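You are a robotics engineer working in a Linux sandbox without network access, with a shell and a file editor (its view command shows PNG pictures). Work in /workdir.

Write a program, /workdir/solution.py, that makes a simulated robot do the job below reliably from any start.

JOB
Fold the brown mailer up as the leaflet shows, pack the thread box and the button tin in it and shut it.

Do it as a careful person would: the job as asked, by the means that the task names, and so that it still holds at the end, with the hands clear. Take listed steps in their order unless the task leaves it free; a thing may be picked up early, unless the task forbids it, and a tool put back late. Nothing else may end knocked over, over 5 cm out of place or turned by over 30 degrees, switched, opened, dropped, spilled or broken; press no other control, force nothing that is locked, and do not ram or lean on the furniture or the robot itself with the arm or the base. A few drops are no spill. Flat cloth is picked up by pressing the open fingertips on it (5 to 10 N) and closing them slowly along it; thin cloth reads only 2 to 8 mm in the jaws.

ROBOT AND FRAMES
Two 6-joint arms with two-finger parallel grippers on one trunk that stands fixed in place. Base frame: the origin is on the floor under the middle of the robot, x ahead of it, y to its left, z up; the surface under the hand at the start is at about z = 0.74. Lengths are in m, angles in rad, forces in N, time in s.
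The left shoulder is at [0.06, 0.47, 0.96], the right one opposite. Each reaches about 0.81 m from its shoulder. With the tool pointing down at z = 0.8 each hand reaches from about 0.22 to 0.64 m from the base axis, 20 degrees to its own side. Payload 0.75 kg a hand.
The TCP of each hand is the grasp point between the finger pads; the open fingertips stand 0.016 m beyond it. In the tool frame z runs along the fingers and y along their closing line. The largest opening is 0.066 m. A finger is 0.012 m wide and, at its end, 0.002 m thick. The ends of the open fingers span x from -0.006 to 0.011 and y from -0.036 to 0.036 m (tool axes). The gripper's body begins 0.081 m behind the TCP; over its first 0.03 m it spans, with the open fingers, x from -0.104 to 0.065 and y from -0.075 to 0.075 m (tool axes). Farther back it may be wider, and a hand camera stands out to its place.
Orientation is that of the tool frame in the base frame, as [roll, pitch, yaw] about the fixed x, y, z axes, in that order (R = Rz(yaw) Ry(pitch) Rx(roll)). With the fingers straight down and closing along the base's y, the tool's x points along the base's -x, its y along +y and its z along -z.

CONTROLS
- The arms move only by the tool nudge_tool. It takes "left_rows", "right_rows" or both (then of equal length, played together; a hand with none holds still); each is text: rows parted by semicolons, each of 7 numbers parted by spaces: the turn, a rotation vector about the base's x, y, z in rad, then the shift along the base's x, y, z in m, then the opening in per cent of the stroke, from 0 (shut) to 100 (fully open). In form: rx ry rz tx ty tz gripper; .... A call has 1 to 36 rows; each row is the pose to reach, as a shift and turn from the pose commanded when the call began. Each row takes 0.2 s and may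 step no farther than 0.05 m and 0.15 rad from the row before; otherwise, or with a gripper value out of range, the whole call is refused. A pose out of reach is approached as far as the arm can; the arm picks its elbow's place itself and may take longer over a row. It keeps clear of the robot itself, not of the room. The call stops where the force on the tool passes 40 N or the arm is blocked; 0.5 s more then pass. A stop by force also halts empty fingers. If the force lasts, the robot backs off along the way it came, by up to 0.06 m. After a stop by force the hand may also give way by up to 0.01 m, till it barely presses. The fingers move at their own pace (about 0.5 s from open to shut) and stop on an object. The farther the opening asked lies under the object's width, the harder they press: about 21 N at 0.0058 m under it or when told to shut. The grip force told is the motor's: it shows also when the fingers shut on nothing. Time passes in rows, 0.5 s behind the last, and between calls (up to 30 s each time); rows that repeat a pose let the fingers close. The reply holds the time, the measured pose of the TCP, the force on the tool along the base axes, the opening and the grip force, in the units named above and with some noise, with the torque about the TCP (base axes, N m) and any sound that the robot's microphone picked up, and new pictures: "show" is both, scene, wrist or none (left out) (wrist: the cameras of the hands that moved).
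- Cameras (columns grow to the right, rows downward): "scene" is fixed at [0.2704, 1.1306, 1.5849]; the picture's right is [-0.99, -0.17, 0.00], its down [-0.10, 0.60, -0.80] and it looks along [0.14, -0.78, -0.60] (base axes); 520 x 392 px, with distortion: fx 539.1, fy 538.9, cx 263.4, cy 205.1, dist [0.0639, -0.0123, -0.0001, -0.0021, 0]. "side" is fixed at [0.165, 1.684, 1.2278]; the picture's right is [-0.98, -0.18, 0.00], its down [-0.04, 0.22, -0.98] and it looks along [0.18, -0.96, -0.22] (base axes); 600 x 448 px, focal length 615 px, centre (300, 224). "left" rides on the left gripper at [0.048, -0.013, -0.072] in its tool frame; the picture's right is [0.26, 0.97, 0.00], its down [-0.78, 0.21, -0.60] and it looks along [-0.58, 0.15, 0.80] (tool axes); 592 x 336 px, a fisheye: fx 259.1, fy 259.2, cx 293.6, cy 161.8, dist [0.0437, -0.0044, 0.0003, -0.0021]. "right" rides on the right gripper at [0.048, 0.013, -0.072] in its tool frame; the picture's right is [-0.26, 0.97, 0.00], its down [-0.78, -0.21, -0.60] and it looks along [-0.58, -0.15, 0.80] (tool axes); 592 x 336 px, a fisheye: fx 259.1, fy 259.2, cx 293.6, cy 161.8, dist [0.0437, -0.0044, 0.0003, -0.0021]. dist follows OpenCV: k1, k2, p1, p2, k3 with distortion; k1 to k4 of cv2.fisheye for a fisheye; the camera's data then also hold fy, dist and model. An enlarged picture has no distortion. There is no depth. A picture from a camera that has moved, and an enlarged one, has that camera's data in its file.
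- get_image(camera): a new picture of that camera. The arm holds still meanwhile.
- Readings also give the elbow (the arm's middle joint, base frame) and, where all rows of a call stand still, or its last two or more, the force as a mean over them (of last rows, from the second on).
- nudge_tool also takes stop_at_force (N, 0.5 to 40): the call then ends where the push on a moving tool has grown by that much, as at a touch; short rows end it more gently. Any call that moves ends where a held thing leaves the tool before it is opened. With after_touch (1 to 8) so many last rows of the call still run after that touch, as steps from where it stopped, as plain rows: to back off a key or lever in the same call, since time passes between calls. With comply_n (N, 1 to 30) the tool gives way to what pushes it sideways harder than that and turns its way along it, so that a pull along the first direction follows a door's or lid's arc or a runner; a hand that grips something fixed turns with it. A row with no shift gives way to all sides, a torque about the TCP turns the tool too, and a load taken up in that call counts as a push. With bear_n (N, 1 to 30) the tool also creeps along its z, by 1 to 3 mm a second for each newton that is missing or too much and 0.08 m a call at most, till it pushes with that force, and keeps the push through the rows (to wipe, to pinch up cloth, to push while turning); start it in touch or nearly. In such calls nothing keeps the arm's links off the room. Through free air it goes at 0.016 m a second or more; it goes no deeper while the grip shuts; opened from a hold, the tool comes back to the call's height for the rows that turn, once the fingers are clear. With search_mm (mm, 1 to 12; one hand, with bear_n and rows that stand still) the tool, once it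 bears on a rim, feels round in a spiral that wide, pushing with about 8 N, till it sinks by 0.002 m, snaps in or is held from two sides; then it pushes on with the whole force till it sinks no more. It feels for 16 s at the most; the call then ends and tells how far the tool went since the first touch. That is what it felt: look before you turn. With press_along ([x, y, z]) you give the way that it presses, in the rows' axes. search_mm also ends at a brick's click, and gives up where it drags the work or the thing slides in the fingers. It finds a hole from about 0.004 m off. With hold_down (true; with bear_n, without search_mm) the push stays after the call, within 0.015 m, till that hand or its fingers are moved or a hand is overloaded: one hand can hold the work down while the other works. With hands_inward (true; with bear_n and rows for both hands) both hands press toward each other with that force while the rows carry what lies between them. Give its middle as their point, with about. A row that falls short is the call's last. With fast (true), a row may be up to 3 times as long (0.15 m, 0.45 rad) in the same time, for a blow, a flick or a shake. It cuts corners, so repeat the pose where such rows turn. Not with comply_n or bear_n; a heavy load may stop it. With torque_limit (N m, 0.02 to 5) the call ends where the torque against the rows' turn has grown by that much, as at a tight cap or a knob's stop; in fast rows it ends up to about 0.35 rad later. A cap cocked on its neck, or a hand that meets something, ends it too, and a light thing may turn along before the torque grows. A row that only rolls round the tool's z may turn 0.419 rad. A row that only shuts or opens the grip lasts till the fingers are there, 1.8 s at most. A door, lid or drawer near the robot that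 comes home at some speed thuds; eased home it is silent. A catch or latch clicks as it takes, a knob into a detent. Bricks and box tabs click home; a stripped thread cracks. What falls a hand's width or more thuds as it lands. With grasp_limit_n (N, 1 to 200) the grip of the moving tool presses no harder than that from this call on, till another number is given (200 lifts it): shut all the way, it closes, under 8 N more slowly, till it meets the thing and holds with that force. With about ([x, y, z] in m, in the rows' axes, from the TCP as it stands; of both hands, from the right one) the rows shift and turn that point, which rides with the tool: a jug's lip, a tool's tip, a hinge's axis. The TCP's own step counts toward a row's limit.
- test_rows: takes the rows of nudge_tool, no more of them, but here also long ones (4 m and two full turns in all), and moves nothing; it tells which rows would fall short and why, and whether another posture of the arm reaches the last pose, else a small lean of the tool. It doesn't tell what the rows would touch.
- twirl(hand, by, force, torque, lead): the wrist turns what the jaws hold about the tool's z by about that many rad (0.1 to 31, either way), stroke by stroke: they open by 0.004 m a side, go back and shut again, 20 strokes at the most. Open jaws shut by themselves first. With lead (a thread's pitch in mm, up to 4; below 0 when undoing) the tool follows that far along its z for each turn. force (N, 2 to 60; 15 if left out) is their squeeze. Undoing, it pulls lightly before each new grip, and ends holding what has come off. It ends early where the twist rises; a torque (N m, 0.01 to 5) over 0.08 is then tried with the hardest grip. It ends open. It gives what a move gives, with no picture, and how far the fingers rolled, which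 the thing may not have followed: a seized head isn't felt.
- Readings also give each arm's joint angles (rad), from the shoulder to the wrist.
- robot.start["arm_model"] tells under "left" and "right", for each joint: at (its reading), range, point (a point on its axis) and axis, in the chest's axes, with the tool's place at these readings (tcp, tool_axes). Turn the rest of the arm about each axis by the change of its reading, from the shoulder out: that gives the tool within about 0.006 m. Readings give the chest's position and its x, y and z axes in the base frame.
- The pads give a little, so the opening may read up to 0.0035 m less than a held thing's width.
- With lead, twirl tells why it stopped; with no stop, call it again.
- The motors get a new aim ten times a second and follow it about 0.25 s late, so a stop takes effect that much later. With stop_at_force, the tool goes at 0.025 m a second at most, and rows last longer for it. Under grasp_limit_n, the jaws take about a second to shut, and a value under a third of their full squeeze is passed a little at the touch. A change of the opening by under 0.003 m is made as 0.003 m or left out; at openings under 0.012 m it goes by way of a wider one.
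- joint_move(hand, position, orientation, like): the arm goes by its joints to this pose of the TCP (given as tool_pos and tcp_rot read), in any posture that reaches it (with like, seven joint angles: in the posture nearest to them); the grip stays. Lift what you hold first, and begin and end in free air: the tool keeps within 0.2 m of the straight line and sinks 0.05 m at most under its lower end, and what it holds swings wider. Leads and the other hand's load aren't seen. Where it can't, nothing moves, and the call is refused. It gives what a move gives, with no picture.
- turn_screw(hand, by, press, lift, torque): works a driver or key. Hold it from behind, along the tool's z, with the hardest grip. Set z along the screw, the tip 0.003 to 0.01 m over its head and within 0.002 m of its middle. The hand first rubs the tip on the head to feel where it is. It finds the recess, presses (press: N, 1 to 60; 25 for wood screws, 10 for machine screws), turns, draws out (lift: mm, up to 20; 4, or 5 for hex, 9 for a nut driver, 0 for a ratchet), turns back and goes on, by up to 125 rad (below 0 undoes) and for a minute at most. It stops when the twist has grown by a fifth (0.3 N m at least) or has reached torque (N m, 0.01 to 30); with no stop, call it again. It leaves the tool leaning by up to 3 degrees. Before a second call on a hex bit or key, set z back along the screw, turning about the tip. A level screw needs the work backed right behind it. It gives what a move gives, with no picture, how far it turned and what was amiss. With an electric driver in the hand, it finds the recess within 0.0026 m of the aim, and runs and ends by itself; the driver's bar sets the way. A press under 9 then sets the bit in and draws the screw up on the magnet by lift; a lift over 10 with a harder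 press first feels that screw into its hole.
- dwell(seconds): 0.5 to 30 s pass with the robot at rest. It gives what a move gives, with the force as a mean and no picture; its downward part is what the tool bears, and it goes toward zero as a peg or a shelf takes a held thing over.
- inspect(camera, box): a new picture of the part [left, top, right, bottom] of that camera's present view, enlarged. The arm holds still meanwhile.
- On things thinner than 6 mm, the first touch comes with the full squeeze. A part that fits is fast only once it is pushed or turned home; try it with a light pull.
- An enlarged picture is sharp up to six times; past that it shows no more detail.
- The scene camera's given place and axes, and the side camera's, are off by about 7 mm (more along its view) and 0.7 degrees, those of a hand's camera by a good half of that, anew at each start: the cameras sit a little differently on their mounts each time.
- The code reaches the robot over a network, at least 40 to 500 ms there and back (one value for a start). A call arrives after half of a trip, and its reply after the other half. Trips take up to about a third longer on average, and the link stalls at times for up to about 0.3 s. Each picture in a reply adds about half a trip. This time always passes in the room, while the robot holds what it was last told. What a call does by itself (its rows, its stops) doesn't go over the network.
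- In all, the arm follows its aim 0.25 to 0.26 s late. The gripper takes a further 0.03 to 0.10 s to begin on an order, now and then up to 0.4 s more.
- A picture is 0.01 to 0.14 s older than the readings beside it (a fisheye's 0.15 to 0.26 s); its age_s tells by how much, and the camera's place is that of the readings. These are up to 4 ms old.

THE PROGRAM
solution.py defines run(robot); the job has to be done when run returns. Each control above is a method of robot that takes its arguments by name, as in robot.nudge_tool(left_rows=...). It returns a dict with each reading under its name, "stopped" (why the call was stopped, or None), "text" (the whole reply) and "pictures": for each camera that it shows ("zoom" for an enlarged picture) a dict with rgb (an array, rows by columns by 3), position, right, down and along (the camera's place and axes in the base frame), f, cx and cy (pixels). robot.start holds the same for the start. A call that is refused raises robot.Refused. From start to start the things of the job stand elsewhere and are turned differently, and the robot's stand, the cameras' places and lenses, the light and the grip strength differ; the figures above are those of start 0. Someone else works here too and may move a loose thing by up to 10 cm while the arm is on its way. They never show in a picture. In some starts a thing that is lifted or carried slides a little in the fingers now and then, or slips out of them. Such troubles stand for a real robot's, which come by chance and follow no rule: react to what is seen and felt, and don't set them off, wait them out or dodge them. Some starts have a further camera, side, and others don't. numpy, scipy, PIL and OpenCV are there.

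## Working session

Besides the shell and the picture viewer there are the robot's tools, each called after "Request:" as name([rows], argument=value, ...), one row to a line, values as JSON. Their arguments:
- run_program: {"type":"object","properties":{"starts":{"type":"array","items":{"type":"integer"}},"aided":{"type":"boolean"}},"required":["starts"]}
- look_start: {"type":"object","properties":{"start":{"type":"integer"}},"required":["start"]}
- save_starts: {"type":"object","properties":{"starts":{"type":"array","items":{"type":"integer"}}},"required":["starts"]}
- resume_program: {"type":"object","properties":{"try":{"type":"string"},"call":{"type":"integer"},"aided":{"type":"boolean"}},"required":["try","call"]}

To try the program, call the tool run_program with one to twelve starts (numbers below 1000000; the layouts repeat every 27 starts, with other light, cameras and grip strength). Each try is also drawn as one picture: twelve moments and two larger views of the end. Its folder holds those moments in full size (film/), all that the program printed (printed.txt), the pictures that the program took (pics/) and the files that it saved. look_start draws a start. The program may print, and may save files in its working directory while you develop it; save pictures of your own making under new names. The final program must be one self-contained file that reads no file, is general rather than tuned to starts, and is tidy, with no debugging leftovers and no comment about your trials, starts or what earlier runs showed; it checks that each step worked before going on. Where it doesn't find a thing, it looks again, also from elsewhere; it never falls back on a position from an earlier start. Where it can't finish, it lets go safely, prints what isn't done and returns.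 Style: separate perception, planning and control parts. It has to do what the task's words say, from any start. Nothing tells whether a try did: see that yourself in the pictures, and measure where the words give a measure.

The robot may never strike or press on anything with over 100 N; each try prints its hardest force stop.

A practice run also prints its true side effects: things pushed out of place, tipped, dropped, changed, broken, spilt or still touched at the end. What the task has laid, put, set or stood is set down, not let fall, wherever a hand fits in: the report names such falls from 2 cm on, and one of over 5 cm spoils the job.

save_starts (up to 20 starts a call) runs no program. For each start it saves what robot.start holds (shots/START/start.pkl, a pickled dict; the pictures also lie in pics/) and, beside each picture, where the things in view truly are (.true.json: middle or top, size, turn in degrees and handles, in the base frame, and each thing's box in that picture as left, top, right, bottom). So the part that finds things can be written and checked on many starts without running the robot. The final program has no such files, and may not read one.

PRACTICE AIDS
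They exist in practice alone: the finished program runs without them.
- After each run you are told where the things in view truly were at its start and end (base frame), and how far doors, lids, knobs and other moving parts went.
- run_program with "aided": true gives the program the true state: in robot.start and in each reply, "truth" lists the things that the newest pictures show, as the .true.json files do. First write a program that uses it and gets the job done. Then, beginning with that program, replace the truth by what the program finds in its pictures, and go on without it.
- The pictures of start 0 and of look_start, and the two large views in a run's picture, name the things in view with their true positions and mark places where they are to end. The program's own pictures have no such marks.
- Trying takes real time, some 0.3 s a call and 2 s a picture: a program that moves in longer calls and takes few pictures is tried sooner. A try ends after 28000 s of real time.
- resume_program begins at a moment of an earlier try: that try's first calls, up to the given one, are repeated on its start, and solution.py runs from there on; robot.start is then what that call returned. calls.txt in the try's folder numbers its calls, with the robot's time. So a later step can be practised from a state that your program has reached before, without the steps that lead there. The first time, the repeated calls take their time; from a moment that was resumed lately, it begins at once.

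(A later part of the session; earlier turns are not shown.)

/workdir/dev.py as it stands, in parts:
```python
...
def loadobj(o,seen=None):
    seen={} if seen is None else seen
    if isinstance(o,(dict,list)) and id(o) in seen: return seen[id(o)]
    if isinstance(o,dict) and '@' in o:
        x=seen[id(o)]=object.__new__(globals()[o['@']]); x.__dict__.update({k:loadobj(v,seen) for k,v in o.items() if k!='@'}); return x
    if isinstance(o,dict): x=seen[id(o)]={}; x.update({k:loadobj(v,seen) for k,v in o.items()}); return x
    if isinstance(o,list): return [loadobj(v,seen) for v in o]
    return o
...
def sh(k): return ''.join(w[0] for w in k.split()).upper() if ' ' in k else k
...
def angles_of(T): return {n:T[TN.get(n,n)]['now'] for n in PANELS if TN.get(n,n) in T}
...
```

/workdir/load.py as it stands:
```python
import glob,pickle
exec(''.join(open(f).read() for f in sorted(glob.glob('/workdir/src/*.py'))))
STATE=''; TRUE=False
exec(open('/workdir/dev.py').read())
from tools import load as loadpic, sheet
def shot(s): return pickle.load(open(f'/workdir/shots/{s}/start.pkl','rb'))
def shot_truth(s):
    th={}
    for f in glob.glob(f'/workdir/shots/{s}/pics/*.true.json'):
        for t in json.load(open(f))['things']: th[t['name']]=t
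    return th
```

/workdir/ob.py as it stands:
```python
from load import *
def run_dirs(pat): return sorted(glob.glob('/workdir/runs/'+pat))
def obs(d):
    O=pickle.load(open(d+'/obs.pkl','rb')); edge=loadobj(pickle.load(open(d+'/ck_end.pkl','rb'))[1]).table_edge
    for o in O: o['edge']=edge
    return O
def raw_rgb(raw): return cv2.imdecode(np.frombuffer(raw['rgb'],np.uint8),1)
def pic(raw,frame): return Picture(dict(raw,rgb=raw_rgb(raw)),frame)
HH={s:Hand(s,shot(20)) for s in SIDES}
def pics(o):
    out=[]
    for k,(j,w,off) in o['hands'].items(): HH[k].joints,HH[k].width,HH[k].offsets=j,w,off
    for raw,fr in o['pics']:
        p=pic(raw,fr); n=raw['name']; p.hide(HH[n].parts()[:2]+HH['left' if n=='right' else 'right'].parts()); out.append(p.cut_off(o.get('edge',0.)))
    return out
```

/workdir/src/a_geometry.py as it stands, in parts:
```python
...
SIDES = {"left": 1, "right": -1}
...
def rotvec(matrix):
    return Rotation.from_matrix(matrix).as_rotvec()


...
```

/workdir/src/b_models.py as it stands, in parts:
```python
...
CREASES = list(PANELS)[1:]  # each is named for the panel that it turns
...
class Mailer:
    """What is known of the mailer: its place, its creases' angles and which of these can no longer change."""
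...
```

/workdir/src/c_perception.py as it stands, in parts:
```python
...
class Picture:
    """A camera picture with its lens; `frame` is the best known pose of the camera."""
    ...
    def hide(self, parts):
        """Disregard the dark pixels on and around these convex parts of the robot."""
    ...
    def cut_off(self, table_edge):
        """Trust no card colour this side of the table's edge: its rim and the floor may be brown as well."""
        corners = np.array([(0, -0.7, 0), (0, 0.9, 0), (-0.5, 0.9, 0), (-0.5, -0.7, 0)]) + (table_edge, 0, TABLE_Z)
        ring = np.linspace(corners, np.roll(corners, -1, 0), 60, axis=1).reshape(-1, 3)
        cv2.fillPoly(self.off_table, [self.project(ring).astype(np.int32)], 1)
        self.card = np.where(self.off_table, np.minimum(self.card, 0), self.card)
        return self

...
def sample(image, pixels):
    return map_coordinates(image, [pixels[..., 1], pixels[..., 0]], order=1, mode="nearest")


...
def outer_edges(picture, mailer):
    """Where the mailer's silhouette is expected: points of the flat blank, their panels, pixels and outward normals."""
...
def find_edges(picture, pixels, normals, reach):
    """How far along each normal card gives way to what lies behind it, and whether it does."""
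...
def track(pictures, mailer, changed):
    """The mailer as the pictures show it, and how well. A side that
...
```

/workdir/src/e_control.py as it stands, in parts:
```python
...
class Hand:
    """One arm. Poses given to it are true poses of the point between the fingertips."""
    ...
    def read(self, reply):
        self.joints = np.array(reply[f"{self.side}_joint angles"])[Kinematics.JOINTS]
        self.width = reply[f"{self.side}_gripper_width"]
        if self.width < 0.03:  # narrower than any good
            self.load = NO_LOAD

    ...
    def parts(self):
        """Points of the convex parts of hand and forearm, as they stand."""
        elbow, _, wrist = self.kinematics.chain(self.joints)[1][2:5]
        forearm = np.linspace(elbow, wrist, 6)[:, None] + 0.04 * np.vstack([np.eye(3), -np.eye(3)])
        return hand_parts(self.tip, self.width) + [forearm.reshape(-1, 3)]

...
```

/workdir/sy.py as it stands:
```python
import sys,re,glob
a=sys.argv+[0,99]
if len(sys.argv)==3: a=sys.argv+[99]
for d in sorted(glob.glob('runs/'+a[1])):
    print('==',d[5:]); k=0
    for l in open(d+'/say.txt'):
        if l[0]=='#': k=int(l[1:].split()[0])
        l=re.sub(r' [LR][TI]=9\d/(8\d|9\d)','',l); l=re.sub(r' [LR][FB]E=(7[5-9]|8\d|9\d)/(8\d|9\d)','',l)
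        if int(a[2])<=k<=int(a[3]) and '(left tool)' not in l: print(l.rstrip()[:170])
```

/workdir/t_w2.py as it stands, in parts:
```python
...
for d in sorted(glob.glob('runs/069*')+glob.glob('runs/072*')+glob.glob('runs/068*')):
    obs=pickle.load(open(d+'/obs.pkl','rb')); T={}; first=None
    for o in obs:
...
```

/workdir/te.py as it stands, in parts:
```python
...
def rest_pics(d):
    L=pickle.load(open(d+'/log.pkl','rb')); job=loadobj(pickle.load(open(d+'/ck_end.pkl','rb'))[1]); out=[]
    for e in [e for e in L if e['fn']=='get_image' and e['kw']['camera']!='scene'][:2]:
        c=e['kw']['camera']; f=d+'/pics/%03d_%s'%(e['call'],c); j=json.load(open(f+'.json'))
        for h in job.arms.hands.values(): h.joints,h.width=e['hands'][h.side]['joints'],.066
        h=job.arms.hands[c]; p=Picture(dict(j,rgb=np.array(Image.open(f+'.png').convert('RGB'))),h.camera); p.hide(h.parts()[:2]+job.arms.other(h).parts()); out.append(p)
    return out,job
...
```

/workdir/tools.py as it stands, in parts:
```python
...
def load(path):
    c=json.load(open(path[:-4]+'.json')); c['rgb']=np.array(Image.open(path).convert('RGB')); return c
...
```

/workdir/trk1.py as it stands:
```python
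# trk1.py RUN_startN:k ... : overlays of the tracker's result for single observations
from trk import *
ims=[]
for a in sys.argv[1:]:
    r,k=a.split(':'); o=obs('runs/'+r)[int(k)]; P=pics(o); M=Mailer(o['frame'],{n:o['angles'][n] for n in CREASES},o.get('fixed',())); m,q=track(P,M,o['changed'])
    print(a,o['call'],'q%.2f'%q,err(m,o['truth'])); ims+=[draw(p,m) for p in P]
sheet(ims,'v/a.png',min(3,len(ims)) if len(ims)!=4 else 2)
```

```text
truly, parts that move: brown mailer back wall turns from 90 (shut) to 0 (open) degrees: -0 at the start, -0 to 148.8 on the way, 91.3 at the end; brown mailer right back ear turns from 90 (shut) to 0 (open) degrees: 0 at the start, -29.4 to 156.5 on the way, 89.5 at the end; brown mailer right outer wall turns from 90 (shut) to 0 (open) degrees: -0 at the start, -0 to 90.4 on the way, 89.5 at the end; brown mailer right inner wall turns from 90 (shut) to 0 (open) degrees: -0 at the start, -0 to 113.1 on the way, 87 at the end; brown mailer lid turns from 90 (shut) to 0 (open) degrees: -0 at the start, -2 to 91.4 on the way, 91.4 at the end; brown mailer front wall turns from 90 (shut) to 0 (open) degrees: 0 at the start, 0 to 146.3 on the way, 89.1 at the end; brown mailer left back ear turns from 90 (shut) to 0 (open) degrees: 0 at the start, -29.4 to 157.6 on the way, 89.5 at the end; brown mailer left outer wall turns from 90 (shut) to 0 (open) degrees: -0 at the start, -0 to 90.5 on the way, 89.6 at the end
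step 20 DONE

start 345: the program ran to its end; ended at 932 s after 486 calls; force stops 0; side effects: none; picture: runs/087_start345/film.png
truly, at the start (base frame, m): brown mailer middle [0.354, 0.165, 0.741], turned -96.0 degrees; thread box middle [0.458, -0.237, 0.753], turned -174.0 degrees; brown mailer inside top [0.358, 0.164, 0.743], turned -96.0 degrees; button tin middle [0.443, -0.153, 0.752], turned -160.0 degrees; goods tray middle [0.451, -0.197, 0.746], turned -170.0 degrees; brown mailer right inner wall middle [0.336, -0.017, 0.741], turned to -0.0 degrees (shut 90.0, open 0.0); brown mailer right wall top middle [0.339, 0.015, 0.741], turned to -0.0 degrees (shut 90.0, open 0.0); brown mailer right outer wall middle [0.342, 0.047, 0.741], turned to -0.0 degrees (shut 90.0, open 0.0); brown mailer right back ear middle [0.423, 0.05, 0.741], turned to 0.0 degrees (shut 90.0, open 0.0); brown mailer front wall middle [0.274, 0.173, 0.741], turned to 0.0 degrees (shut 90.0, open 0.0); brown mailer right front ear middle [0.264, 0.066, 0.741], turned to -0.0 degrees (shut 90.0, open 0.0); brown mailer right lid wing middle [0.504, 0.051, 0.741], turned to 0.0 degrees (shut 90.0, open 0.0); brown mailer left front ear middle [0.286, 0.28, 0.741], turned to -0.0 degrees (shut 90.0, open 0.0); brown mailer back wall middle [0.435, 0.157, 0.741], turned to -0.0 degrees (shut 90.0, open 0.0); brown mailer left outer wall middle [0.366, 0.282, 0.741], turned to -0.0 degrees (shut 90.0, open 0.0); brown mailer left wall top middle [0.369, 0.315, 0.741], turned to -0.0 degrees (shut 90.0, open 0.0)
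truly, at the end (base frame, m): brown mailer middle [0.348, 0.079, 0.741], turned -87.0 degrees; thread box middle [0.351, 0.126, 0.752], turned 174.0 degrees; brown mailer inside top [0.352, 0.079, 0.743], turned -87.0 degrees; button tin middle [0.347, 0.058, 0.751], turned -154.0 degrees; brown mailer left wall top middle [0.344, 0.164, 0.8], turned to 94.2 degrees (shut 90.0, open 0.0); brown mailer left outer wall middle [0.344, 0.167, 0.771], turned to 89.6 degrees (shut 90.0, open 0.0); brown mailer left lid wing middle [0.345, 0.156, 0.777], turned to 89.0 degrees (shut 90.0, open 0.0); brown mailer left inner wall middle [0.344, 0.16, 0.771], turned to 85.1 degrees (shut 90.0, open 0.0); brown mailer left back ear middle [0.372, 0.165, 0.769], turned to 89.5 degrees (shut 90.0, open 0.0); brown mailer left front ear middle [0.315, 0.162, 0.77], turned to 89.4 degrees (shut 90.0, open 0.0); goods tray middle [0.451, -0.197, 0.746], turned -170.0 degrees; brown mailer lid middle [0.348, 0.079, 0.798], turned to 91.4 degrees (shut 90.0, open 0.0); brown mailer back wall middle [0.399, 0.081, 0.771], turned to 91.3 degrees (shut 90.0, open 0.0); brown mailer front wall middle [0.296, 0.076, 0.771], turned to 89.1 degrees (shut 90.0, open 0.0); brown mailer tuck flap middle [0.299, 0.076, 0.77], turned to 88.2 degrees (shut 90.0, open 0.0); brown mailer right wall top middle [0.352, -0.006, 0.801], turned to 83.9 degrees (shut 90.0, open 0.0)
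truly, parts that move: brown mailer right inner wall turns from 90 (shut) to 0 (open) degrees: -0 at the start, -0 to 111.6 on the way, 95.4 at the end; brown mailer right wall top turns from 90 (shut) to 0 (open) degrees: -0 at the start, -0 to 98 on the way, 83.9 at the end; brown mailer right outer wall turns from 90 (shut) to 0 (open) degrees: -0 at the start, -0 to 90.4 on the way, 89.6 at the end; brown mailer right back ear turns from 90 (shut) to 0 (open) degrees: 0 at the start, -30.7 to 153.7 on the way, 89.5 at the end; brown mailer front wall turns from 90 (shut) to 0 (open) degrees: 0 at the start, 0 to 147.2 on the way, 89.1 at the end; brown mailer right front ear turns from 90 (shut) to 0 (open) degrees: -0 at the start, -24.9 to 141.9 on the way, 89.4 at the end; brown mailer right lid wing turns from 90 (shut) to 0 (open) degrees: 0 at the start, -8.2 to 148.9 on the way, 89 at the end; brown mailer left front ear turns from 90 (shut) to 0 (open) degrees: -0 at the start, -24.9 to 170.8 on the way, 89.4 at the end
step 20 DONE
```

```bash
cd /workdir; grep -E "RECOVER|> (catch|hold_ear|loosen|put_back)" runs/087*/say.txt | cut -c6-200; for d in runs/087*; do echo $d $(grep -cE "q0\.[0-6]" $d/say.txt) $(grep -oE "q0\.[0-9]+ \(" $d/say.txt | sort | head -3 | tr -d '(\n'); done; python3 sy.py 087_start332 14 19 | cut -c1-150
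```

```text
087_start328/say.txt: RECOVER[322] it did not hold
087_start332/say.txt: RECOVER[233] the mailer is not to be made out prepare:1952 bring:1943 hold:1926 observe:1867
runs/087_start327 3 q0.76 q0.80 q0.86
runs/087_start328 2 q0.79 q0.82 q0.85
runs/087_start330 1 q0.78 q0.79 q0.86
runs/087_start332 18 q0.46 q0.54 q0.56
runs/087_start333 4 q0.81 q0.82 q0.83
runs/087_start334 1 q0.82 q0.82 q0.84
runs/087_start337 5 q0.56 q0.62 q0.64
runs/087_start339 1 q0.77 q0.82 q0.84
runs/087_start340 3 q0.80 q0.81 q0.81
runs/087_start341 7 q0.82 q0.83 q0.86
runs/087_start343 4 q0.75 q0.83 q0.84
runs/087_start345 3 q0.64 q0.79 q0.81
== 087_start332
#14 [422] t785 pack the button tin
 G[425] button tin q0.28  z752 t0
 G[427] button tin q0.95 uv(109 -201) z752 t0 d(0 -1 0)
 G[430] button tin q0.99 uv(100 -198) z752 t0 d(-9 1 0)
 O[439] q0.85 (361 85 y3) d(-5 1 -0)
 O[452] q0.99 (356 82 y4) d(-9 1 -0)
 G[452] button tin q0.59 uv(4 -15) z751 t0 d(-9 9 0)
#15 [452] t849 fold the left wing in
 O[459] q0.88 (357 81 y3) d(-7 -3 -0)
 O[478] q0.86 (355 82 y2) d(-7 1 -1)  LW=93/90
#16 [478] t903 fold the tuck in
 O[485] q0.76 (354 82 y4) d(-9 4 0)
 O[496] q0.79 (356 80 y5) d(-6 -2 0)  tuck=63/62
#17 [496] t940 fold the right wing in
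 O[515] q0.90 (351 82 y3) d(-8 1 -0)  LT=84/90 RW=86/88
#18 [515] t978 shut the lid
 O[530] q0.96 (346 88 y3) d(-9 2 0)  lid=87/? LT=84/90
#19 [530] t1017 press the lid home
```

```bash
cd /workdir && cat src/a_geometry.py src/b_models.py; cat build.py
```

```text
"""Fold a roll-end mailer, pack the thread box and the button tin in it and shut it."""
from collections import namedtuple
from contextlib import suppress
from functools import partial

import cv2
import numpy as np
from scipy.ndimage import map_coordinates
from scipy.optimize import least_squares
from scipy.spatial import cKDTree
from scipy.spatial.transform import Rotation

# ---------------------------------------------------------------- geometry

MM = 0.001
TABLE_Z = 0.74
SIDES = {"left": 1, "right": -1}
UP = np.array([0.0, 0.0, 1.0])


class Failure(Exception):
    """A step of the job could not be done."""


class Stopped(Failure):
    """A move ended before its last row."""


def unit(v):
    v = np.asarray(v, float)
    return v / np.linalg.norm(v, axis=-1, keepdims=True)


def rot(vector):
    """Rotation matrix of a rotation vector."""
    x, y, z = vector
    angle = np.sqrt(x * x + y * y + z * z)
    if angle < 1e-12:
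        return np.eye(3)
    k = np.array([[0, -z, y], [z, 0, -x], [-y, x, 0]]) / angle
    return np.eye(3) + np.sin(angle) * k + (1 - np.cos(angle)) * (k @ k)


def rotvec(matrix):
    return Rotation.from_matrix(matrix).as_rotvec()


def pose(rotation=np.eye(3), position=(0, 0, 0)):
    out = np.eye(4)
    out[:3, :3], out[:3, 3] = rotation, position
    return out


def twist(x):
    """Pose from a rotation vector followed by a shift."""
    return pose(rot(x[:3]), x[3:6])


def inverse(frame):
    return pose(frame[:3, :3].T, -frame[:3, :3].T @ frame[:3, 3])


def apply(frame, points):
    return np.asarray(points) @ frame[:3, :3].T + frame[:3, 3]


def turn_about(point, vector):
    rotation = rot(vector)
    return pose(rotation, point - rotation @ point)


def shifted(frame, shift):
    return pose(frame[:3, :3], frame[:3, 3] + shift)


def between(a, b, part):
    turn = rotvec(b[:3, :3] @ a[:3, :3].T)
    return pose(rot(turn * part) @ a[:3, :3], a[:3, 3] + (b[:3, 3] - a[:3, 3]) * part)


def flat_pose(x, y, yaw, z):
    return pose(rot(UP * yaw), (x, y, z))


DOWN = np.diag([-1.0, 1.0, -1.0])


def attitude(lean=(0, 0), spin=0):
    """Tool rotation, in degrees: fingers down with the camera toward -x, spun about the
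    vertical, then leaned so that the wrist goes toward the vector `lean`."""
    return rot(np.cross(UP, np.radians([*lean, 0]))) @ rot(UP * np.radians(spin)) @ DOWN

# ---------------------------------------------------------------- models

CARD = 3 * MM
OPENING = 0.066
FULL_GRIP = 200  # the grasp limit that is none
TIP = np.array([2.5, 0, 17]) * MM  # middle between the fingertips, in the tool frame


class Panel:
    """A stiff panel of the blank. The mailer's frame has its origin in the middle of the
    floor panel, x toward the lid and y to the left; a positive angle folds a panel up."""

    def __init__(self, parent, pivot, outward, outline, creases):
        self.parent = parent
        self.pivot = np.append(pivot, 0) * MM
        self.axis = np.cross(np.append(outward, 0), UP)
        self.outline = np.c_[outline, np.zeros(len(outline))] * MM
        self.creases = creases  # indices of the outline's sides that are no cut edges


def mailer_panels():
    def both(half):
        return half + [(x, -y) for x, y in half[::-1]]

    def across(half):
        return half + [(-x, y) for x, y in half[::-1]]

    panels = {
        "floor": Panel(None, (0, 0), (0, 0), both([(-51.5, 88.2), (51.5, 88.2)]), {0, 1, 2, 3}),
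        "front": Panel("floor", (-51.5, 0), (-1, 0),
                       both([(-101, 3), (-104, 8), (-110.5, 10), (-110.5, 85.5), (-51.5, 85.5)]), {3, 4, 5}),
        "back": Panel("floor", (51.5, 0), (1, 0), both([(51.5, 85.5), (110.4, 85.5)]), {0, 1, 2, 3}),
        "lid": Panel("back", (110.4, 0), (1, 0), both([(110.4, 77.5), (210.2, 77.5)]), {0, 1, 2, 3}),
        "tuck": Panel("lid", (210.2, 0), (1, 0),
                      both([(210.2, 72.7), (241, 72.6), (249.5, 70.9), (256.4, 66), (261.2, 59), (262.9, 51)]), {11}),
    }
    ear = [(55, 84.8), (55, 128.5), (58.5, 132), (93, 132), (107, 108), (108.5, 84.8)]
    wing = [(113.5, 76.8), (113.8, 83), (119.6, 97.3), (135, 112.8), (155, 126.6), (186, 126.6), (203.7, 76.8)]
    for side, s in SIDES.items():
        def add(name, parent, y, outline, creases):
            panels[f"{side} {name}"] = Panel(parent, (0, s * y), (0, s), [(a, s * b) for a, b in outline], creases)

        add("outer", "floor", 88.2, across([(53, 88.2), (53, 147.2)]), {1, 3})
        add("top", f"{side} outer", 147.2, across([(49, 147.2), (49, 154.2)]), {1, 3})
        add("inner", f"{side} top", 154.2, across([(49, 154.2), (46, 211.3), (10, 211.3), (10, 214.3)]), {2, 3, 4, 7})
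        add("front ear", "front", 84.8, [(-a, b) for a, b in ear], {5})
        add("back ear", "back", 84.8, ear, {5})
        add("wing", "lid", 76.8, wing, {6})
    return panels


PANELS = mailer_panels()
CREASES = list(PANELS)[1:]  # each is named for the panel that it turns
FLAPS = [name for name in CREASES if name.endswith(("ear", "wing", "tuck"))]


def panel_frames(angles):
    """Where each panel's part of the flat blank has gone, for crease angles in degrees."""
    frames = {}
    for name, panel in PANELS.items():
        if panel.parent is None:
            frames[name] = np.eye(4)
        else:
            turn = turn_about(panel.pivot, panel.axis * np.radians(angles.get(name, 0.0)))
            frames[name] = frames[panel.parent] @ turn
    return frames


def rim_samples(panel, spacing=4 * MM):
    """Points along a panel's outline, their outward normals, and whether they lie on a cut edge."""
    ring, points, normals, cut = panel.outline, [], [], []
    sense = np.sign(np.cross(ring, np.roll(ring, -1, 0))[:, 2].sum())
    for i, (a, b) in enumerate(zip(ring, np.roll(ring, -1, 0))):
        count = max(1, int(np.linalg.norm(b - a) / spacing))
        points += [a + (b - a) * (k + 0.5) / count for k in range(count)]
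        normals += [sense * np.cross(unit(b - a), UP)] * count
        cut += [i not in panel.creases and count > 1] * count
    return np.array(points), np.array(normals), np.array(cut)


RIM, RIM_NORMALS, RIM_CUT = (np.concatenate(parts) for parts in zip(*map(rim_samples, PANELS.values())))
RIM_PANEL = np.repeat(np.arange(len(PANELS)), [len(rim_samples(panel)[0]) for panel in PANELS.values()])


def inside_outline(outline, points):
    x, y = points[..., 0, None], points[..., 1, None]
    (x0, y0), (x1, y1) = outline[:, :2].T, np.roll(outline, -1, 0)[:, :2].T
    crosses = ((y0 > y) != (y1 > y)) & (x < x0 + (y - y0) * (x1 - x0) / (y1 - y0 + 1e-15))
    return crosses.sum(-1) % 2 == 1


def panel_distance(name, frame, points):
    """Distance of points from a panel whose part of the flat blank has gone to `frame`."""
    local, ring = apply(inverse(frame), points), PANELS[name].outline[:, :2]
    sides, offsets = np.roll(ring, -1, 0) - ring, local[:, None, :2] - ring
    along = np.clip((offsets * sides).sum(-1) / (sides ** 2).sum(-1), 0, 1)
    aside = np.linalg.norm(offsets - along[..., None] * sides, axis=-1).min(1) * ~inside_outline(ring, local)
    return np.hypot(aside, local[:, 2]) - CARD / 2


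def blank_border():
    """Samples of the flat blank's outer border, on its upper face."""
    free = RIM_CUT & ~np.any([inside_outline(p.outline, RIM + 5 * MM * RIM_NORMALS) for p in PANELS.values()], axis=0)
    return RIM[free] + UP * CARD / 2, RIM_NORMALS[free]


def finger_border():
    """Points and tangents of the open fingers' ends, as the hand's own camera sees them."""
    near, far, outer = np.array([[7.5, 33.3, 17.2], [-2.4, 33.3, 17.2], [7.5, 35.5, 17.2]]) * MM
    up_outer, up_far = np.array([0.208, 0.41, -1]), np.array([-0.348, 0.093, -1])
    rise, part = np.arange(3, 36, 2)[:, None] * MM, np.linspace(0.2, 0.8, 6)[:, None]
    points = np.vstack([outer + rise * up_outer, near + part * (far - near), far + rise * up_far])
    tangents = unit(np.vstack([0 * rise - up_outer, 0 * part + far - near, 0 * rise + up_far]))
    mirror = np.array([1, -1, 1])
    return np.vstack([points, points * mirror]), np.vstack([tangents, -tangents * mirror])


def frustum(low, high):
    """A lattice through a solid between two rectangles, each (height behind the fingertips,
    least x, most x, least y, most y) in mm, in the axes of the tool."""
    def spread(a, b):
        return np.linspace(a, b, int(abs(b - a) / 18) + 2)

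    points = []
    for height in spread(low[0], high[0]):
        _, x0, x1, y0, y1 = np.add(low, np.subtract(high, low) * (height - low[0]) / (high[0] - low[0]))
        points += [(x, y, -height) for x in spread(x0, x1) for y in spread(y0, y1)]
    return np.array(points) * MM


FINGER = np.vstack([frustum((0, -5, 5, 0, 2.5), (62, -28, 18, 6, 27)),
                    frustum((70, -26, 16, 6, 27), (80, -23, 14, 6, 27))])
PALM = [frustum((86, -30, 25, -76, 76), (116, -30, 25, -76, 76)),  # the fingers' rail
        frustum((130, -37, 28, -26, 26), (225, -37, 28, -28, 28)),  # the wrist
        frustum((113, -112, -64, -22, 22), (158, -102, -32, -22, 22)),  # what stands out opposite the camera
        frustum((80, 38, 64, -25, 25), (105, 25, 60, -25, 25))]  # the camera


def hand_parts(tip, width):
    """Points of a hand's convex parts; the two fingers come first."""
    finger = FINGER + [0, width / 2, 0]
    return [apply(tip, part) for part in (finger, finger * [1, -1, 1], *PALM)]


def hand_points(tip, width):
    return np.vstack(hand_parts(tip, width))


def platform_distance(points):
    """Distance of points from the robot's own platform, which overhangs the table."""
    return np.hypot(np.maximum(points[:, 0] - 0.175, 0), np.maximum(points[:, 2] - 0.835, 0)).min()


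class Mailer:
    """What is known of the mailer: its place, its creases' angles and which of these can no longer change."""

    def __init__(self, frame, angles=None, fixed=()):
        self.frame, self.angles, self.fixed = frame, dict(angles or dict.fromkeys(CREASES, 0.0)), set(fixed)

    def is_rolled(self, side):
        return self.angles[f"{side} inner"] > 30

    def locked(self, side):
        """The mailer with a side clicked home, which also holds its ears and both walls."""
        panels = {"outer": 90, "top": 84, "inner": 96, "front ear": 90, "back ear": 90}
        held = {"front": 89, "back": 90, **{f"{side} {panel}": angle for panel, angle in panels.items()}}
        return Mailer(self.frame, {**self.angles, **held}, self.fixed | set(held))

    def varied(self, change):
        """The mailer shifted along its x and y in mm, then turned and with each crease folded on in degrees."""
        frame = self.frame @ flat_pose(change[0] * MM, change[1] * MM, np.radians(change[2]), 0)
        return Mailer(frame, {name: self.angles[name] + more for name, more in zip(CREASES, change[3:])}, self.fixed)

    def points(self, flat, panels):
        """Where points of the flat blank are now; `panels` numbers the panel of each."""
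        frames = (self.frame @ np.array(list(panel_frames(self.angles).values())))[panels]
        return (frames[:, :3, :3] @ flat[..., None])[..., 0] + frames[:, :3, 3]

    def tool(self, point, lean=(0, 0), spin=0, finger=0.0):
        """A tool pose from a point in mm and an attitude in the mailer's frame; the point
        is that of the spot `finger` mm along the closing line from between the fingertips."""
        spot = pose(attitude(lean, spin), np.asarray(point, float) * MM)
        return self.frame @ spot @ pose(position=(0, -finger * MM, 0))

    def moved_with(self, name, before, after):
        """A mailer whose frame has moved as a panel does between two sets of angles."""
        return Mailer(self.frame @ panel_frames(after)[name] @ inverse(panel_frames(before)[name]))

    def covers(self, points, eye):
        """Which of the points lie behind a panel, as seen from `eye`."""
        covered = np.zeros(len(points), bool)
        for name, frame in panel_frames(self.angles).items():
            start, ends = (apply(inverse(self.frame @ frame), p) for p in (eye, points))
            part = start[2] / (start[2] - ends[:, 2] + 1e-12)
            before = (part > 0) & (part < 1 - 4 * MM / np.linalg.norm(ends - start, axis=1))
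            covered |= before & inside_outline(PANELS[name].outline, start + part[:, None] * (ends - start))
        return covered

    def distance(self, points):
        frames = panel_frames(self.angles)
        return np.min([panel_distance(name, self.frame @ frames[name], points) for name in PANELS], axis=0)


class Good:
    """A thing to pack. Its frame is in the middle of its underside, with x along its length."""

    def __init__(self, name, size, colour, round_):
        self.name, self.size, self.colour, self.round = name, np.array(size) * MM, colour, round_
        self.frame = None
        turns = np.radians(np.arange(0, 360, 15))
        ring = np.c_[np.cos(turns), np.sin(turns)]
        if not round_:
            ring /= np.abs(ring).max(1, keepdims=True)
        self.rims = np.array([(x / 2, y / 2, z) for x, y in ring for z in (0, 1)]) * self.size

    def fills(self, width):
        return abs(width - self.size[1]) < 5 * MM


class Kinematics:
    """One arm's six joints. Poses are those of the TCP as the motors read it."""

    JOINTS = [0, 1, 3, 4, 5, 6]

    def __init__(self, start, side):
        model = start["arm_model"][side]
        axes, origin = np.array(start["chest axes"]), np.array(start["chest position"])
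        self.home = np.array(model["at"])[self.JOINTS]
        self.limits = np.array(model["range"])[self.JOINTS]
        self.points = np.array(model["point"])[self.JOINTS] @ axes + origin
        self.axes = unit(np.array(model["axis"])[self.JOINTS] @ axes)
        rotation = Rotation.from_matrix((np.array(model["tool_axes"]) @ axes).T).as_matrix()
        self.tool = pose(rotation, np.array(model["tcp"]) @ axes + origin)
        self.upright, self.points, self.axes = self.chain(np.zeros(6))
        self.tool, self.home = self.upright, np.zeros(6)
        self.shoulder, elbow, wrist = self.points[[1, 2, 4]]
        self.upper, self.fore = np.linalg.norm(elbow - self.shoulder), np.linalg.norm(wrist - elbow)
        self.crook = np.arctan2(*(elbow - self.shoulder)[[0, 2]])
        self.wrist = apply(inverse(self.upright), wrist)

    def chain(self, joints):
        frame, points, axes = np.eye(4), [], []
        for point, axis, angle in zip(self.points, self.axes, joints - self.home):
            points.append(apply(frame, point))
            axes.append(frame[:3, :3] @ axis)
            frame = frame @ turn_about(point, axis * angle)
        return frame @ self.tool, np.array(points), np.array(axes)

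    def forward(self, joints):
        return self.chain(joints)[0]

    def jacobian(self, joints):
        tool, points, axes = self.chain(joints)
        return np.vstack([np.cross(axes, tool[:3, 3] - points).T, axes.T])

    def solve(self, tool):
        """Joint angles for a pose, elbow up and wrist bent down; None if it is too far."""
        reach = apply(tool, self.wrist) - self.shoulder
        span = np.linalg.norm(reach)
        if not 0.1 < span < self.upper + self.fore - 2 * MM:
            return None
        azimuth, dip = np.arctan2(reach[1], reach[0]), np.arccos(reach[2] / span)
        upper = dip - np.arccos((self.upper ** 2 + span ** 2 - self.fore ** 2) / (2 * self.upper * span))
        fore = dip + np.arccos((self.fore ** 2 + span ** 2 - self.upper ** 2) / (2 * self.fore * span))
        rest = (rot(UP * azimuth) @ rot([0, fore, 0])).T @ tool[:3, :3] @ self.upright[:3, :3].T
        roll, bend = np.arctan2(rest[1, 2], rest[0, 2]), np.arccos(np.clip(rest[2, 2], -1, 1))
        spin = np.arctan2(rest[2, 1], -rest[2, 0])
        sense = np.sign(self.axes[:, 2])
        return np.array([sense[0] * azimuth, upper - self.crook, fore - upper + self.crook,
                         sense[3] * roll, bend, sense[5] * spin])

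    def margin(self, joints):
        """How far a posture is from the joints' ends and from a straight wrist or elbow."""
        if joints is None:
            return -1.0
        ends = min((joints - self.limits[:, 0]).min(), (self.limits[:, 1] - joints).min())
        return min(ends, joints[4] - 0.08, joints[2] - self.crook - 0.15)


import sys,glob,zlib,base64,pickle
# build.py final | build.py exp.py [checkpoint.pkl] [-t (truth in place of perception)]
true='-t' in sys.argv; a=[x for x in sys.argv if x!='-t']
src='\n\n\n'.join(open(f).read().strip('\n') for f in sorted(glob.glob('src/*.py')))+'\n'
if a[1]!='final':
    st=''
    if len(a)>2:
        b=open(a[2],'rb').read(); st=base64.b64encode(zlib.compress(b)).decode(); print('resume at call',pickle.loads(b)[0])
    src+='\nTRUE=%r\nSTATE=%r\n'%(true,st)+open('dev.py').read()+open(a[1]).read()
compile(src,'solution.py','exec')
open('solution.py','w').write(src.rstrip()+'\n')
```

```bash
cd /workdir && python3 sy.py 087_start332 2 13 | cut -c1-130; grep -B2 -A2 -E "q0\.[56][0-9] \(" runs/087_start337/say.txt | cut -c1-130; python3 -c "
from trk import *
for r in ('332','337'):
  O=obs('runs/087_start'+r)
  print(O[0]['edge'],[(k,o['call']) for k,o in enumerate(O)])
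"
```

```text
== 087_start332
#2 [95] t168 lift the back wall
 O[101] q0.85 (427 205 y-2) d(-8 -0 -0)
 O[110] q0.97 (367 222 y-1) d(-8 3 -1)
 O[117] q0.98 (368 219 y-0) d(-8 0 -0)
 O[127] q0.99 (378 210 y1) d(-6 0 -0)
 O[148] q0.85 (370 206 y-3) d(-16 4 -1)  back=45/44 LW=18/11
#3 [148] t251 fold the back wall
 O[154] q0.64 (377 201 y-2) d(-8 0 -0)  LW=18/11
 O[158] q0.57 (377 201 y-2) d(-8 -0 -0)  LW=16/11
 O[162] q0.59 (377 202 y-2) d(-8 1 -0)
 O[169] q0.56 (379 198 y-1) d(-4 -2 -0)
 O[171] q0.68 (376 199 y-2) d(-7 -1 -1)
 O[173] q0.75 (376 200 y-2) d(-7 1 -1)
 O[182] q0.98 (361 201 y3) d(-8 1 0)  back=88/88 lid=-0/1
#4 [182] t322 fold the left back ear in
 O[188] q0.95 (361 199 y3) d(-8 0 -0)
 O[196] q0.97 (374 218 y1) d(-6 6 -1)
 O[205] q0.86 (372 213 y0) d(-8 1 -2)  back=72/71
#5 [205] t369 fold the left front ear in
 O[215] q0.84 (374 213 y1) d(-6 2 -1)  back=72/71
#6 [215] t396 fold the right back ear in
 O[222] q0.83 (371 213 y1) d(-8 1 -1)
 O[229] q0.66 (368 216 y0) d(-11 1 0)
 O[231] q0.54 (370 213 y0) d(-9 -2 0)
 O[233] q0.46 (370 213 y0) d(-9 -2 0)
 RECOVER[233] the mailer is not to be made out prepare:1952 bring:1943 hold:1926 observe:1867
 O[240] q0.85 (371 216 y0) d(-8 1 -1)  front=87/? back=72/? RBE=-13/-14
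 O[248] q0.77 (371 213 y0) d(-9 -0 0)
 O[256] q0.69 (370 208 y0) d(-8 -6 0)  back=91/71
 O[258] q0.69 (371 208 y0) d(-7 -6 0)  back=72/71
 O[260] q0.59 (370 208 y0) d(-8 -6 0)  back=72/71
#7 [260] t472 fold the right front ear in
 O[268] q0.72 (371 214 y-0) d(-7 -0 -0)  back=72/71 RFE=74/76
#8 [268] t498 raise the right side
 O[282] q0.74 (367 215 y1) d(-10 -0 1)  RO=49/? RFE=74/82
#9 [282] t519 roll the right side in
 O[287] q0.66 (358 86 y-1) d(-10 -6 -0)  RFE=74/83
 O[289] q0.64 (360 86 y-1) d(-8 -6 0)  RFE=74/83
 O[291] q0.56 (361 86 y-1) d(-7 -6 -0)  RFE=74/82
 O[298] q0.89 (357 93 y-2) d(-11 -0 -1)  back=90/89 RFE=74/82
  [307] heard click
 O[319] q0.79 (361 99 y-1) d(-8 1 -1)  RO=90/? RT=84/80
#10 [319] t592 raise the left side
 O[326] q0.97 (361 97 y-0) d(-8 1 -0)
 O[334] q0.94 (356 91 y-0) d(-11 0 -0)
  > lay_wing_back [334]
 O[353] q0.67 (358 86 y-1) d(-11 -4 -1)  LO=47/? LW=0/7
 O[355] q0.66 (358 91 y-1) d(-11 1 -1)  LO=49/48 LW=0/7
 O[357] q0.72 (359 92 y-1) d(-10 2 -1)  LO=49/48 LW=1/7
#11 [357] t650 roll the left side in
  [367] heard click
 O[377] q0.87 (359 89 y1) d(-8 0 0)  LO=90/? LT=84/87 LW=1/7
#12 [377] t692 pack the thread box
 O[384] q0.92 (359 89 y1) d(-8 0 -0)  LW=2/7
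 G[387] thread box q1.07 uv(192 -223) z753 t0 d(-6 -2 1)
 G[390] thread box q1.04 uv(191 -220) z753 t0 d(-7 1 -1)
 O[399] q0.92 (360 91 y1) d(-7 2 -0)  LW=2/7
 O[414] q0.95 (359 89 y1) d(-8 1 -0)
 G[414] thread box q1.08 uv(3 -27) z752 t0 d(-8 -1 -1)
#13 [414] t762 make room for the button tin
 O[422] q0.91 (357 84 y3) d(-9 0 -0)  LW=8/7
 G[422] thread box q1.06 uv(4 46) z752 t0 d(-9 -0 -1)
 O[133] q0.75 (372 202 y-1) d(-2 -2 0)  back=45/43 LW=15/10
#3 [133] t272 fold the back wall
 O[139] q0.64 (371 202 y-1) d(-2 -1 0)  
 O[143] q0.56 (371 202 y-1) d(-2 -1 0)  
 O[147] q0.62 (371 202 y-1) d(-2 -1 0)  
 O[154] q0.74 (368 201 y-0) d(-4 -1 -0)  
 O[163] q0.98 (357 199 y4) d(-2 -2 0)  back=90/89 lid=-1/0 RBE=-10/-16
0.29700000000000015 [(0, 39), (1, 59), (2, 66), (3, 85), (4, 95), (5, 101), (6, 110), (7, 117), (8, 127), (9, 148), (10, 154), (11, 158), (12, 162), (13, 169), (14, 171), (15, 173), (16, 182), (17, 188), (18, 196), (19, 205), (20, 215), (21, 222), (22, 229), (23, 231), (24, 233), (25, 240), (26, 248), (27, 256), (28, 258), (29, 260), (30, 268), (31, 282), (32, 287), (33, 289), (34, 291), (35, 298), (36, 319), (37, 326), (38, 334), (39, 353), (40, 355), (41, 357), (42, 377), (43, 384), (44, 387), (45, 390), (46, 399), (47, 414), (48, 414), (49, 422), (50, 422), (51, 425), (52, 427), (53, 430), (54, 439), (55, 452), (56, 452), (57, 459), (58, 478), (59, 485), (60, 496), (61, 515), (62, 530)]
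0.2590000000000001 [(0, 39), (1, 60), (2, 68), (3, 86), (4, 97), (5, 103), (6, 112), (7, 133), (8, 139), (9, 143), (10, 147), (11, 154), (12, 163), (13, 169), (14, 177), (15, 187), (16, 197), (17, 204), (18, 211), (19, 221), (20, 229), (21, 242), (22, 246), (23, 253), (24, 272), (25, 279), (26, 288), (27, 305), (28, 326), (29, 333), (30, 336), (31, 338), (32, 345), (33, 358), (34, 358), (35, 366), (36, 366), (37, 369), (38, 371), (39, 373), (40, 381), (41, 392), (42, 392), (43, 399), (44, 420), (45, 428), (46, 440), (47, 460), (48, 473)]
```

```bash
cd /workdir && python3 trk1.py 087_start332:10 087_start332:22 087_start332:32 087_start337:8
```

```text
087_start332:10 154 q0.64 d(-8.0 0.4 -0.3) LW=18/11
087_start332:22 229 q0.66 d(-10.7 0.6 0.3) LFE=89/93 LBE=91/88
087_start332:32 287 q0.66 d(-9.5 -6.0 -0.2) LFE=89/92 LBE=93/88 RFE=74/83
087_start337:8 139 q0.64 d(-1.7 -0.9 0.4) 
```

View /workdir/v/a.png

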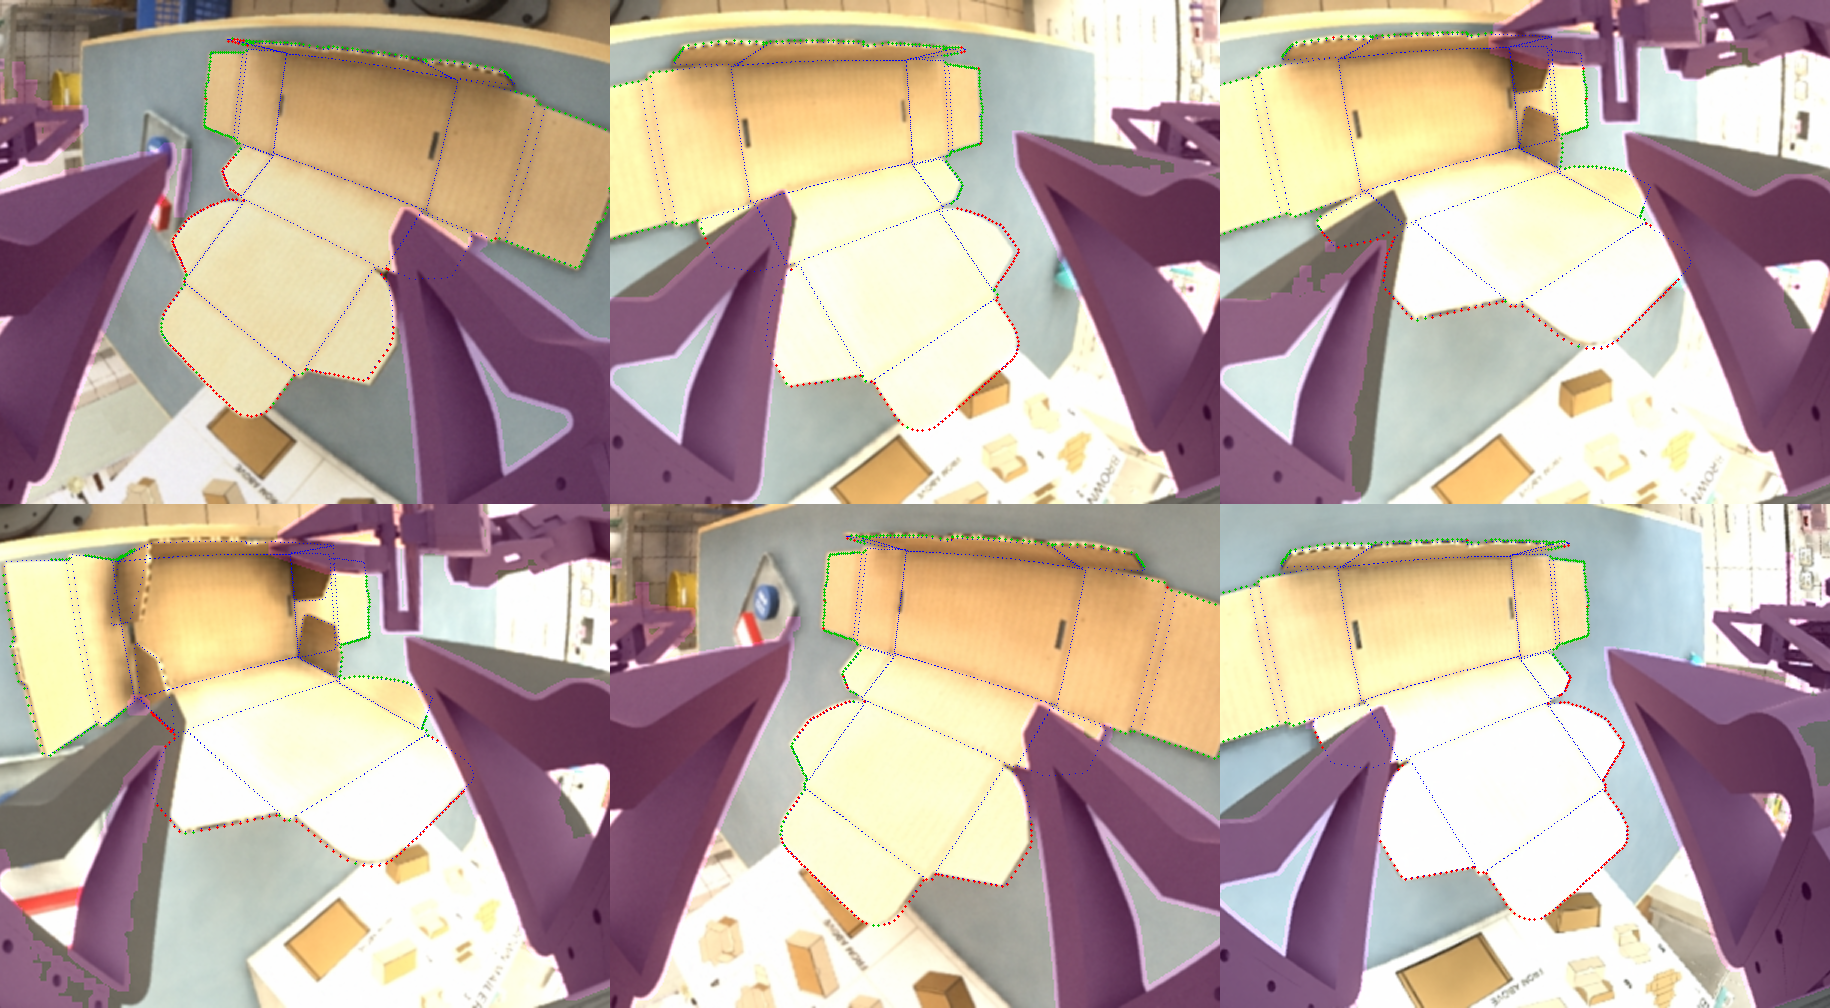

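```bash
cd /workdir && cat > ob.py <<'EOF'
from load import *
def run_dirs(pat): return sorted(glob.glob('/workdir/runs/'+pat))
def obs(d):
    O=pickle.load(open(d+'/obs.pkl','rb')); edge=loadobj(pickle.load(open(d+'/ck_end.pkl','rb'))[1]).table_edge
    st={}; W={s:.066 for s in SIDES}
    for e in pickle.load(open(d+'/log.pkl','rb')):
        for s in SIDES: W[s]=e['r'].get(s+'_gripper_width',W[s])
        if e['fn']=='get_image' and e['kw']['camera']!='scene': st[e['call']]={s:(e['hands'][s]['joints'],W[s],e['hands'][s]['offsets']) for s in SIDES}
    for o in O: o['edge']=edge; o['states']=[st[c] for c in sorted(st) if c<=o['call']][-len(o['pics']):]
    return O
def raw_rgb(raw): return cv2.imdecode(np.frombuffer(raw['rgb'],np.uint8),1)
def pic(raw,frame): return Picture(dict(raw,rgb=raw_rgb(raw)),frame)
HH={s:Hand(s,shot(20)) for s in SIDES}
def pics(o):
    out=[]
    for (raw,fr),state in zip(o['pics'],o['states']):
        for k,(j,w,off) in state.items(): HH[k].joints,HH[k].width,HH[k].offsets=j,w,off
        p=pic(raw,fr); n=raw['name']; p.hide(HH[n].parts()[:2]+HH['left' if n=='right' else 'right'].parts()); out.append(p.cut_off(o.get('edge',0.)))
    return out
EOF
cat > ev.py <<'EOF'
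# ev.py TAG RUNPAT... : tracker on all stored observations -> ev_TAG.pkl ; ev.py -c TAG TAG compares
from trk import *
from multiprocessing import Pool
def one(d):
    out={}
    for k,o in enumerate(obs(d)):
        if o['kind']!='mailer': continue
        if d.endswith('269'): o['edge']=.311
        M=Mailer(o['frame'],{n:o['angles'][n] for n in CREASES},o.get('fixed',())); m,q=track(pics(o),M,o['changed']); t=o['truth'].get('brown mailer')
        e=np.r_[(m.frame[:2,3]-t['centre'][:2])*1000,np.degrees(rotvec(m.frame[:3,:3])[2])-t['yaw']-90] if t else np.full(3,np.nan)
        A=angles_of(o['truth']); out[d[-12:],k]=dict(q=q,e=e,step=o['step'],n=len(o['pics']),a={n:(m.angles[n],a) for n,a in A.items() if n in o['changed']})
    med=np.nanmedian([v['e'] for v in out.values()],0)
    for v in out.values(): v['e']=v['e']-med
    return out
if sys.argv[1]=='-c':
    for tag in sys.argv[2:]:
        R=pickle.load(open('ev_%s.pkl'%tag,'rb')); q=np.array([v['q'] for v in R.values()]); E=np.abs([v['e'] for v in R.values()])
        print(tag,len(q),'q pct',np.round(100*np.percentile(q,[0,1,5,25,50])),'n<.72',(q<.72).sum(),'err50/95/max',np.nanpercentile(E,[50,95,100],axis=0).round(1).tolist())
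        print('  angles:',' '.join('%s:%d %s=%.0f/%.0f'%(r[-3:],k,sh(n),a,b) for (r,k),v in R.items() for n,(a,b) in v['a'].items() if abs(a-b)>(5 if n in('front','back','lid') else 9) and v['q']>.55))
        print('  low:',' '.join('%s:%d#%d %.2f'%(r[-3:],k,v['step'],v['q']) for (r,k),v in R.items() if v['q']<.66))
else:
    R={}
    with Pool(2) as p:
        for o in p.map(one,[d for a in sys.argv[2:] for d in run_dirs(a)],1): R.update(o)
    pickle.dump(R,open('ev_%s.pkl'%sys.argv[1],'wb'))
EOF
export OMP_NUM_THREADS=1 OPENBLAS_NUM_THREADS=1; time python3 ev.py base '087*' '086*' && python3 ev.py -c base
```

```text
base 1011 q pct [46. 64. 79. 90. 95.] n<.72 23 err50/95/max [[0.6, 0.6, 0.3], [2.4, 3.0, 0.7], [8.0, 7.2, 1.9]]
  angles: 328:19 RFE=78/88 332:3 front=22/17 332:27 back=91/71 332:27 RBE=78/88 333:18 RFE=73/82 334:18 RFE=75/86 337:20 RFE=73/83 339:21 RFE=71/83 236:14 LFE=77/90 250:20 RFE=72/82 266:9 LW=-1/8 269:23 LFE=84/95 269:52 RT=84/93 269:52 RI=96/86 269:53 RT=84/93 269:53 RI=96/86 269:54 RT=84/93 269:54 RI=96/86 272:6 front=25/19
  low: 332:10#3 0.64 332:11#3 0.57 332:12#3 0.59 332:13#3 0.56 332:22#6 0.66 332:23#6 0.54 332:24#6 0.46 332:29#6 0.59 332:32#9 0.66 332:33#9 0.64 332:34#9 0.56 332:40#10 0.66 337:8#3 0.64 337:9#3 0.56 337:10#3 0.62 345:7#2 0.64
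real	3m54.134s
user	7m17.681s
sys	0m2.810s
```

```bash
cd /workdir && python3 - <<'EOF'
import sys; sys.path.insert(0,'/workdir')
from trk import *
for r,k in (('087_start332',10),('087_start332',22),('087_start337',8),('087_start327',8),('086_start269',46)):
    o=obs('runs/'+r)[k]; P=pics(o); M=Mailer(o['frame'],{n:o['angles'][n] for n in CREASES},o.get('fixed',())); m,q=track(P,M,o['changed'])
    for p in P:
        f,pa,px,n=outer_edges(p,m); off,fd=find_edges(p,px,n,2); b=~fd
        g=lambda a,s:sample(a,px[b]+s*n[b])
        tab=np.percentile(p.bright[(np.abs(p.tint)<.1)&(p.hidden==0)],[25,50,75])
        print(r[-3:],k,b.sum(),len(b),'in',[int(np.median(g(p.rgb[...,c],-3))) for c in range(3)],'%.2f'%np.median(g(p.tint,-3)),'out',[int(np.median(g(p.rgb[...,c],3))) for c in range(3)],'%.2f'%np.median(g(p.tint,3)),'table',tab, 'finger',np.percentile(p.bright[250:330,40:120],[50,90]),np.percentile(p.bright[250:330,470:550],[50,90]))
EOF
```

```text
332 10 129 338 in [237, 228, 184] 0.32 out [152, 156, 148] 0.12 table [132.2 141.7 155.7] finger [47.5 64.6] [ 65.9 159.3]
332 10 109 331 in [254, 254, 228] 0.25 out [192, 203, 198] 0.04 table [187.3 201.6 224.8] finger [ 88.5 106.8] [ 61.5 103. ]
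332 22 87 262 in [239, 230, 197] 0.24 out [185, 193, 181] 0.05 table [207.9 224.5 254.8] finger [ 98.5 118.7] [ 66.1 114.1]
337 8 100 332 in [254, 254, 217] 0.34 out [190, 169, 156] 0.08 table [151.6 160.7 180.8] finger [60.  79.5] [ 76.4 182.5]
337 8 140 336 in [254, 254, 254] 0.15 out [189, 210, 217] 0.02 table [187.2 207.2 217.7] finger [ 87.9 222.8] [ 60.7 104.4]
327 8 22 328 in [251, 239, 197] 0.60 out [172, 139, 94] 0.79 table [156.1 162.8 175.3] finger [44.3 57. ] [ 69.7 179.3]
327 8 18 329 in [236, 229, 193] 0.45 out [142, 134, 99] 0.70 table [154.8 160.7 169.4] finger [162.8 195.3] [48.5 67.8]
269 46 107 251 in [149, 118, 81] 0.64 out [145, 120, 92] 0.52 table [129.9 148.3 157.3] finger [41.1 68.5] [ 61.5 159.7]
269 46 95 226 in [163, 107, 64] 0.72 out [190, 136, 90] 0.56 table [150.9 158.3 164.1] finger [ 67.  136.6] [43.8 74.4]
```

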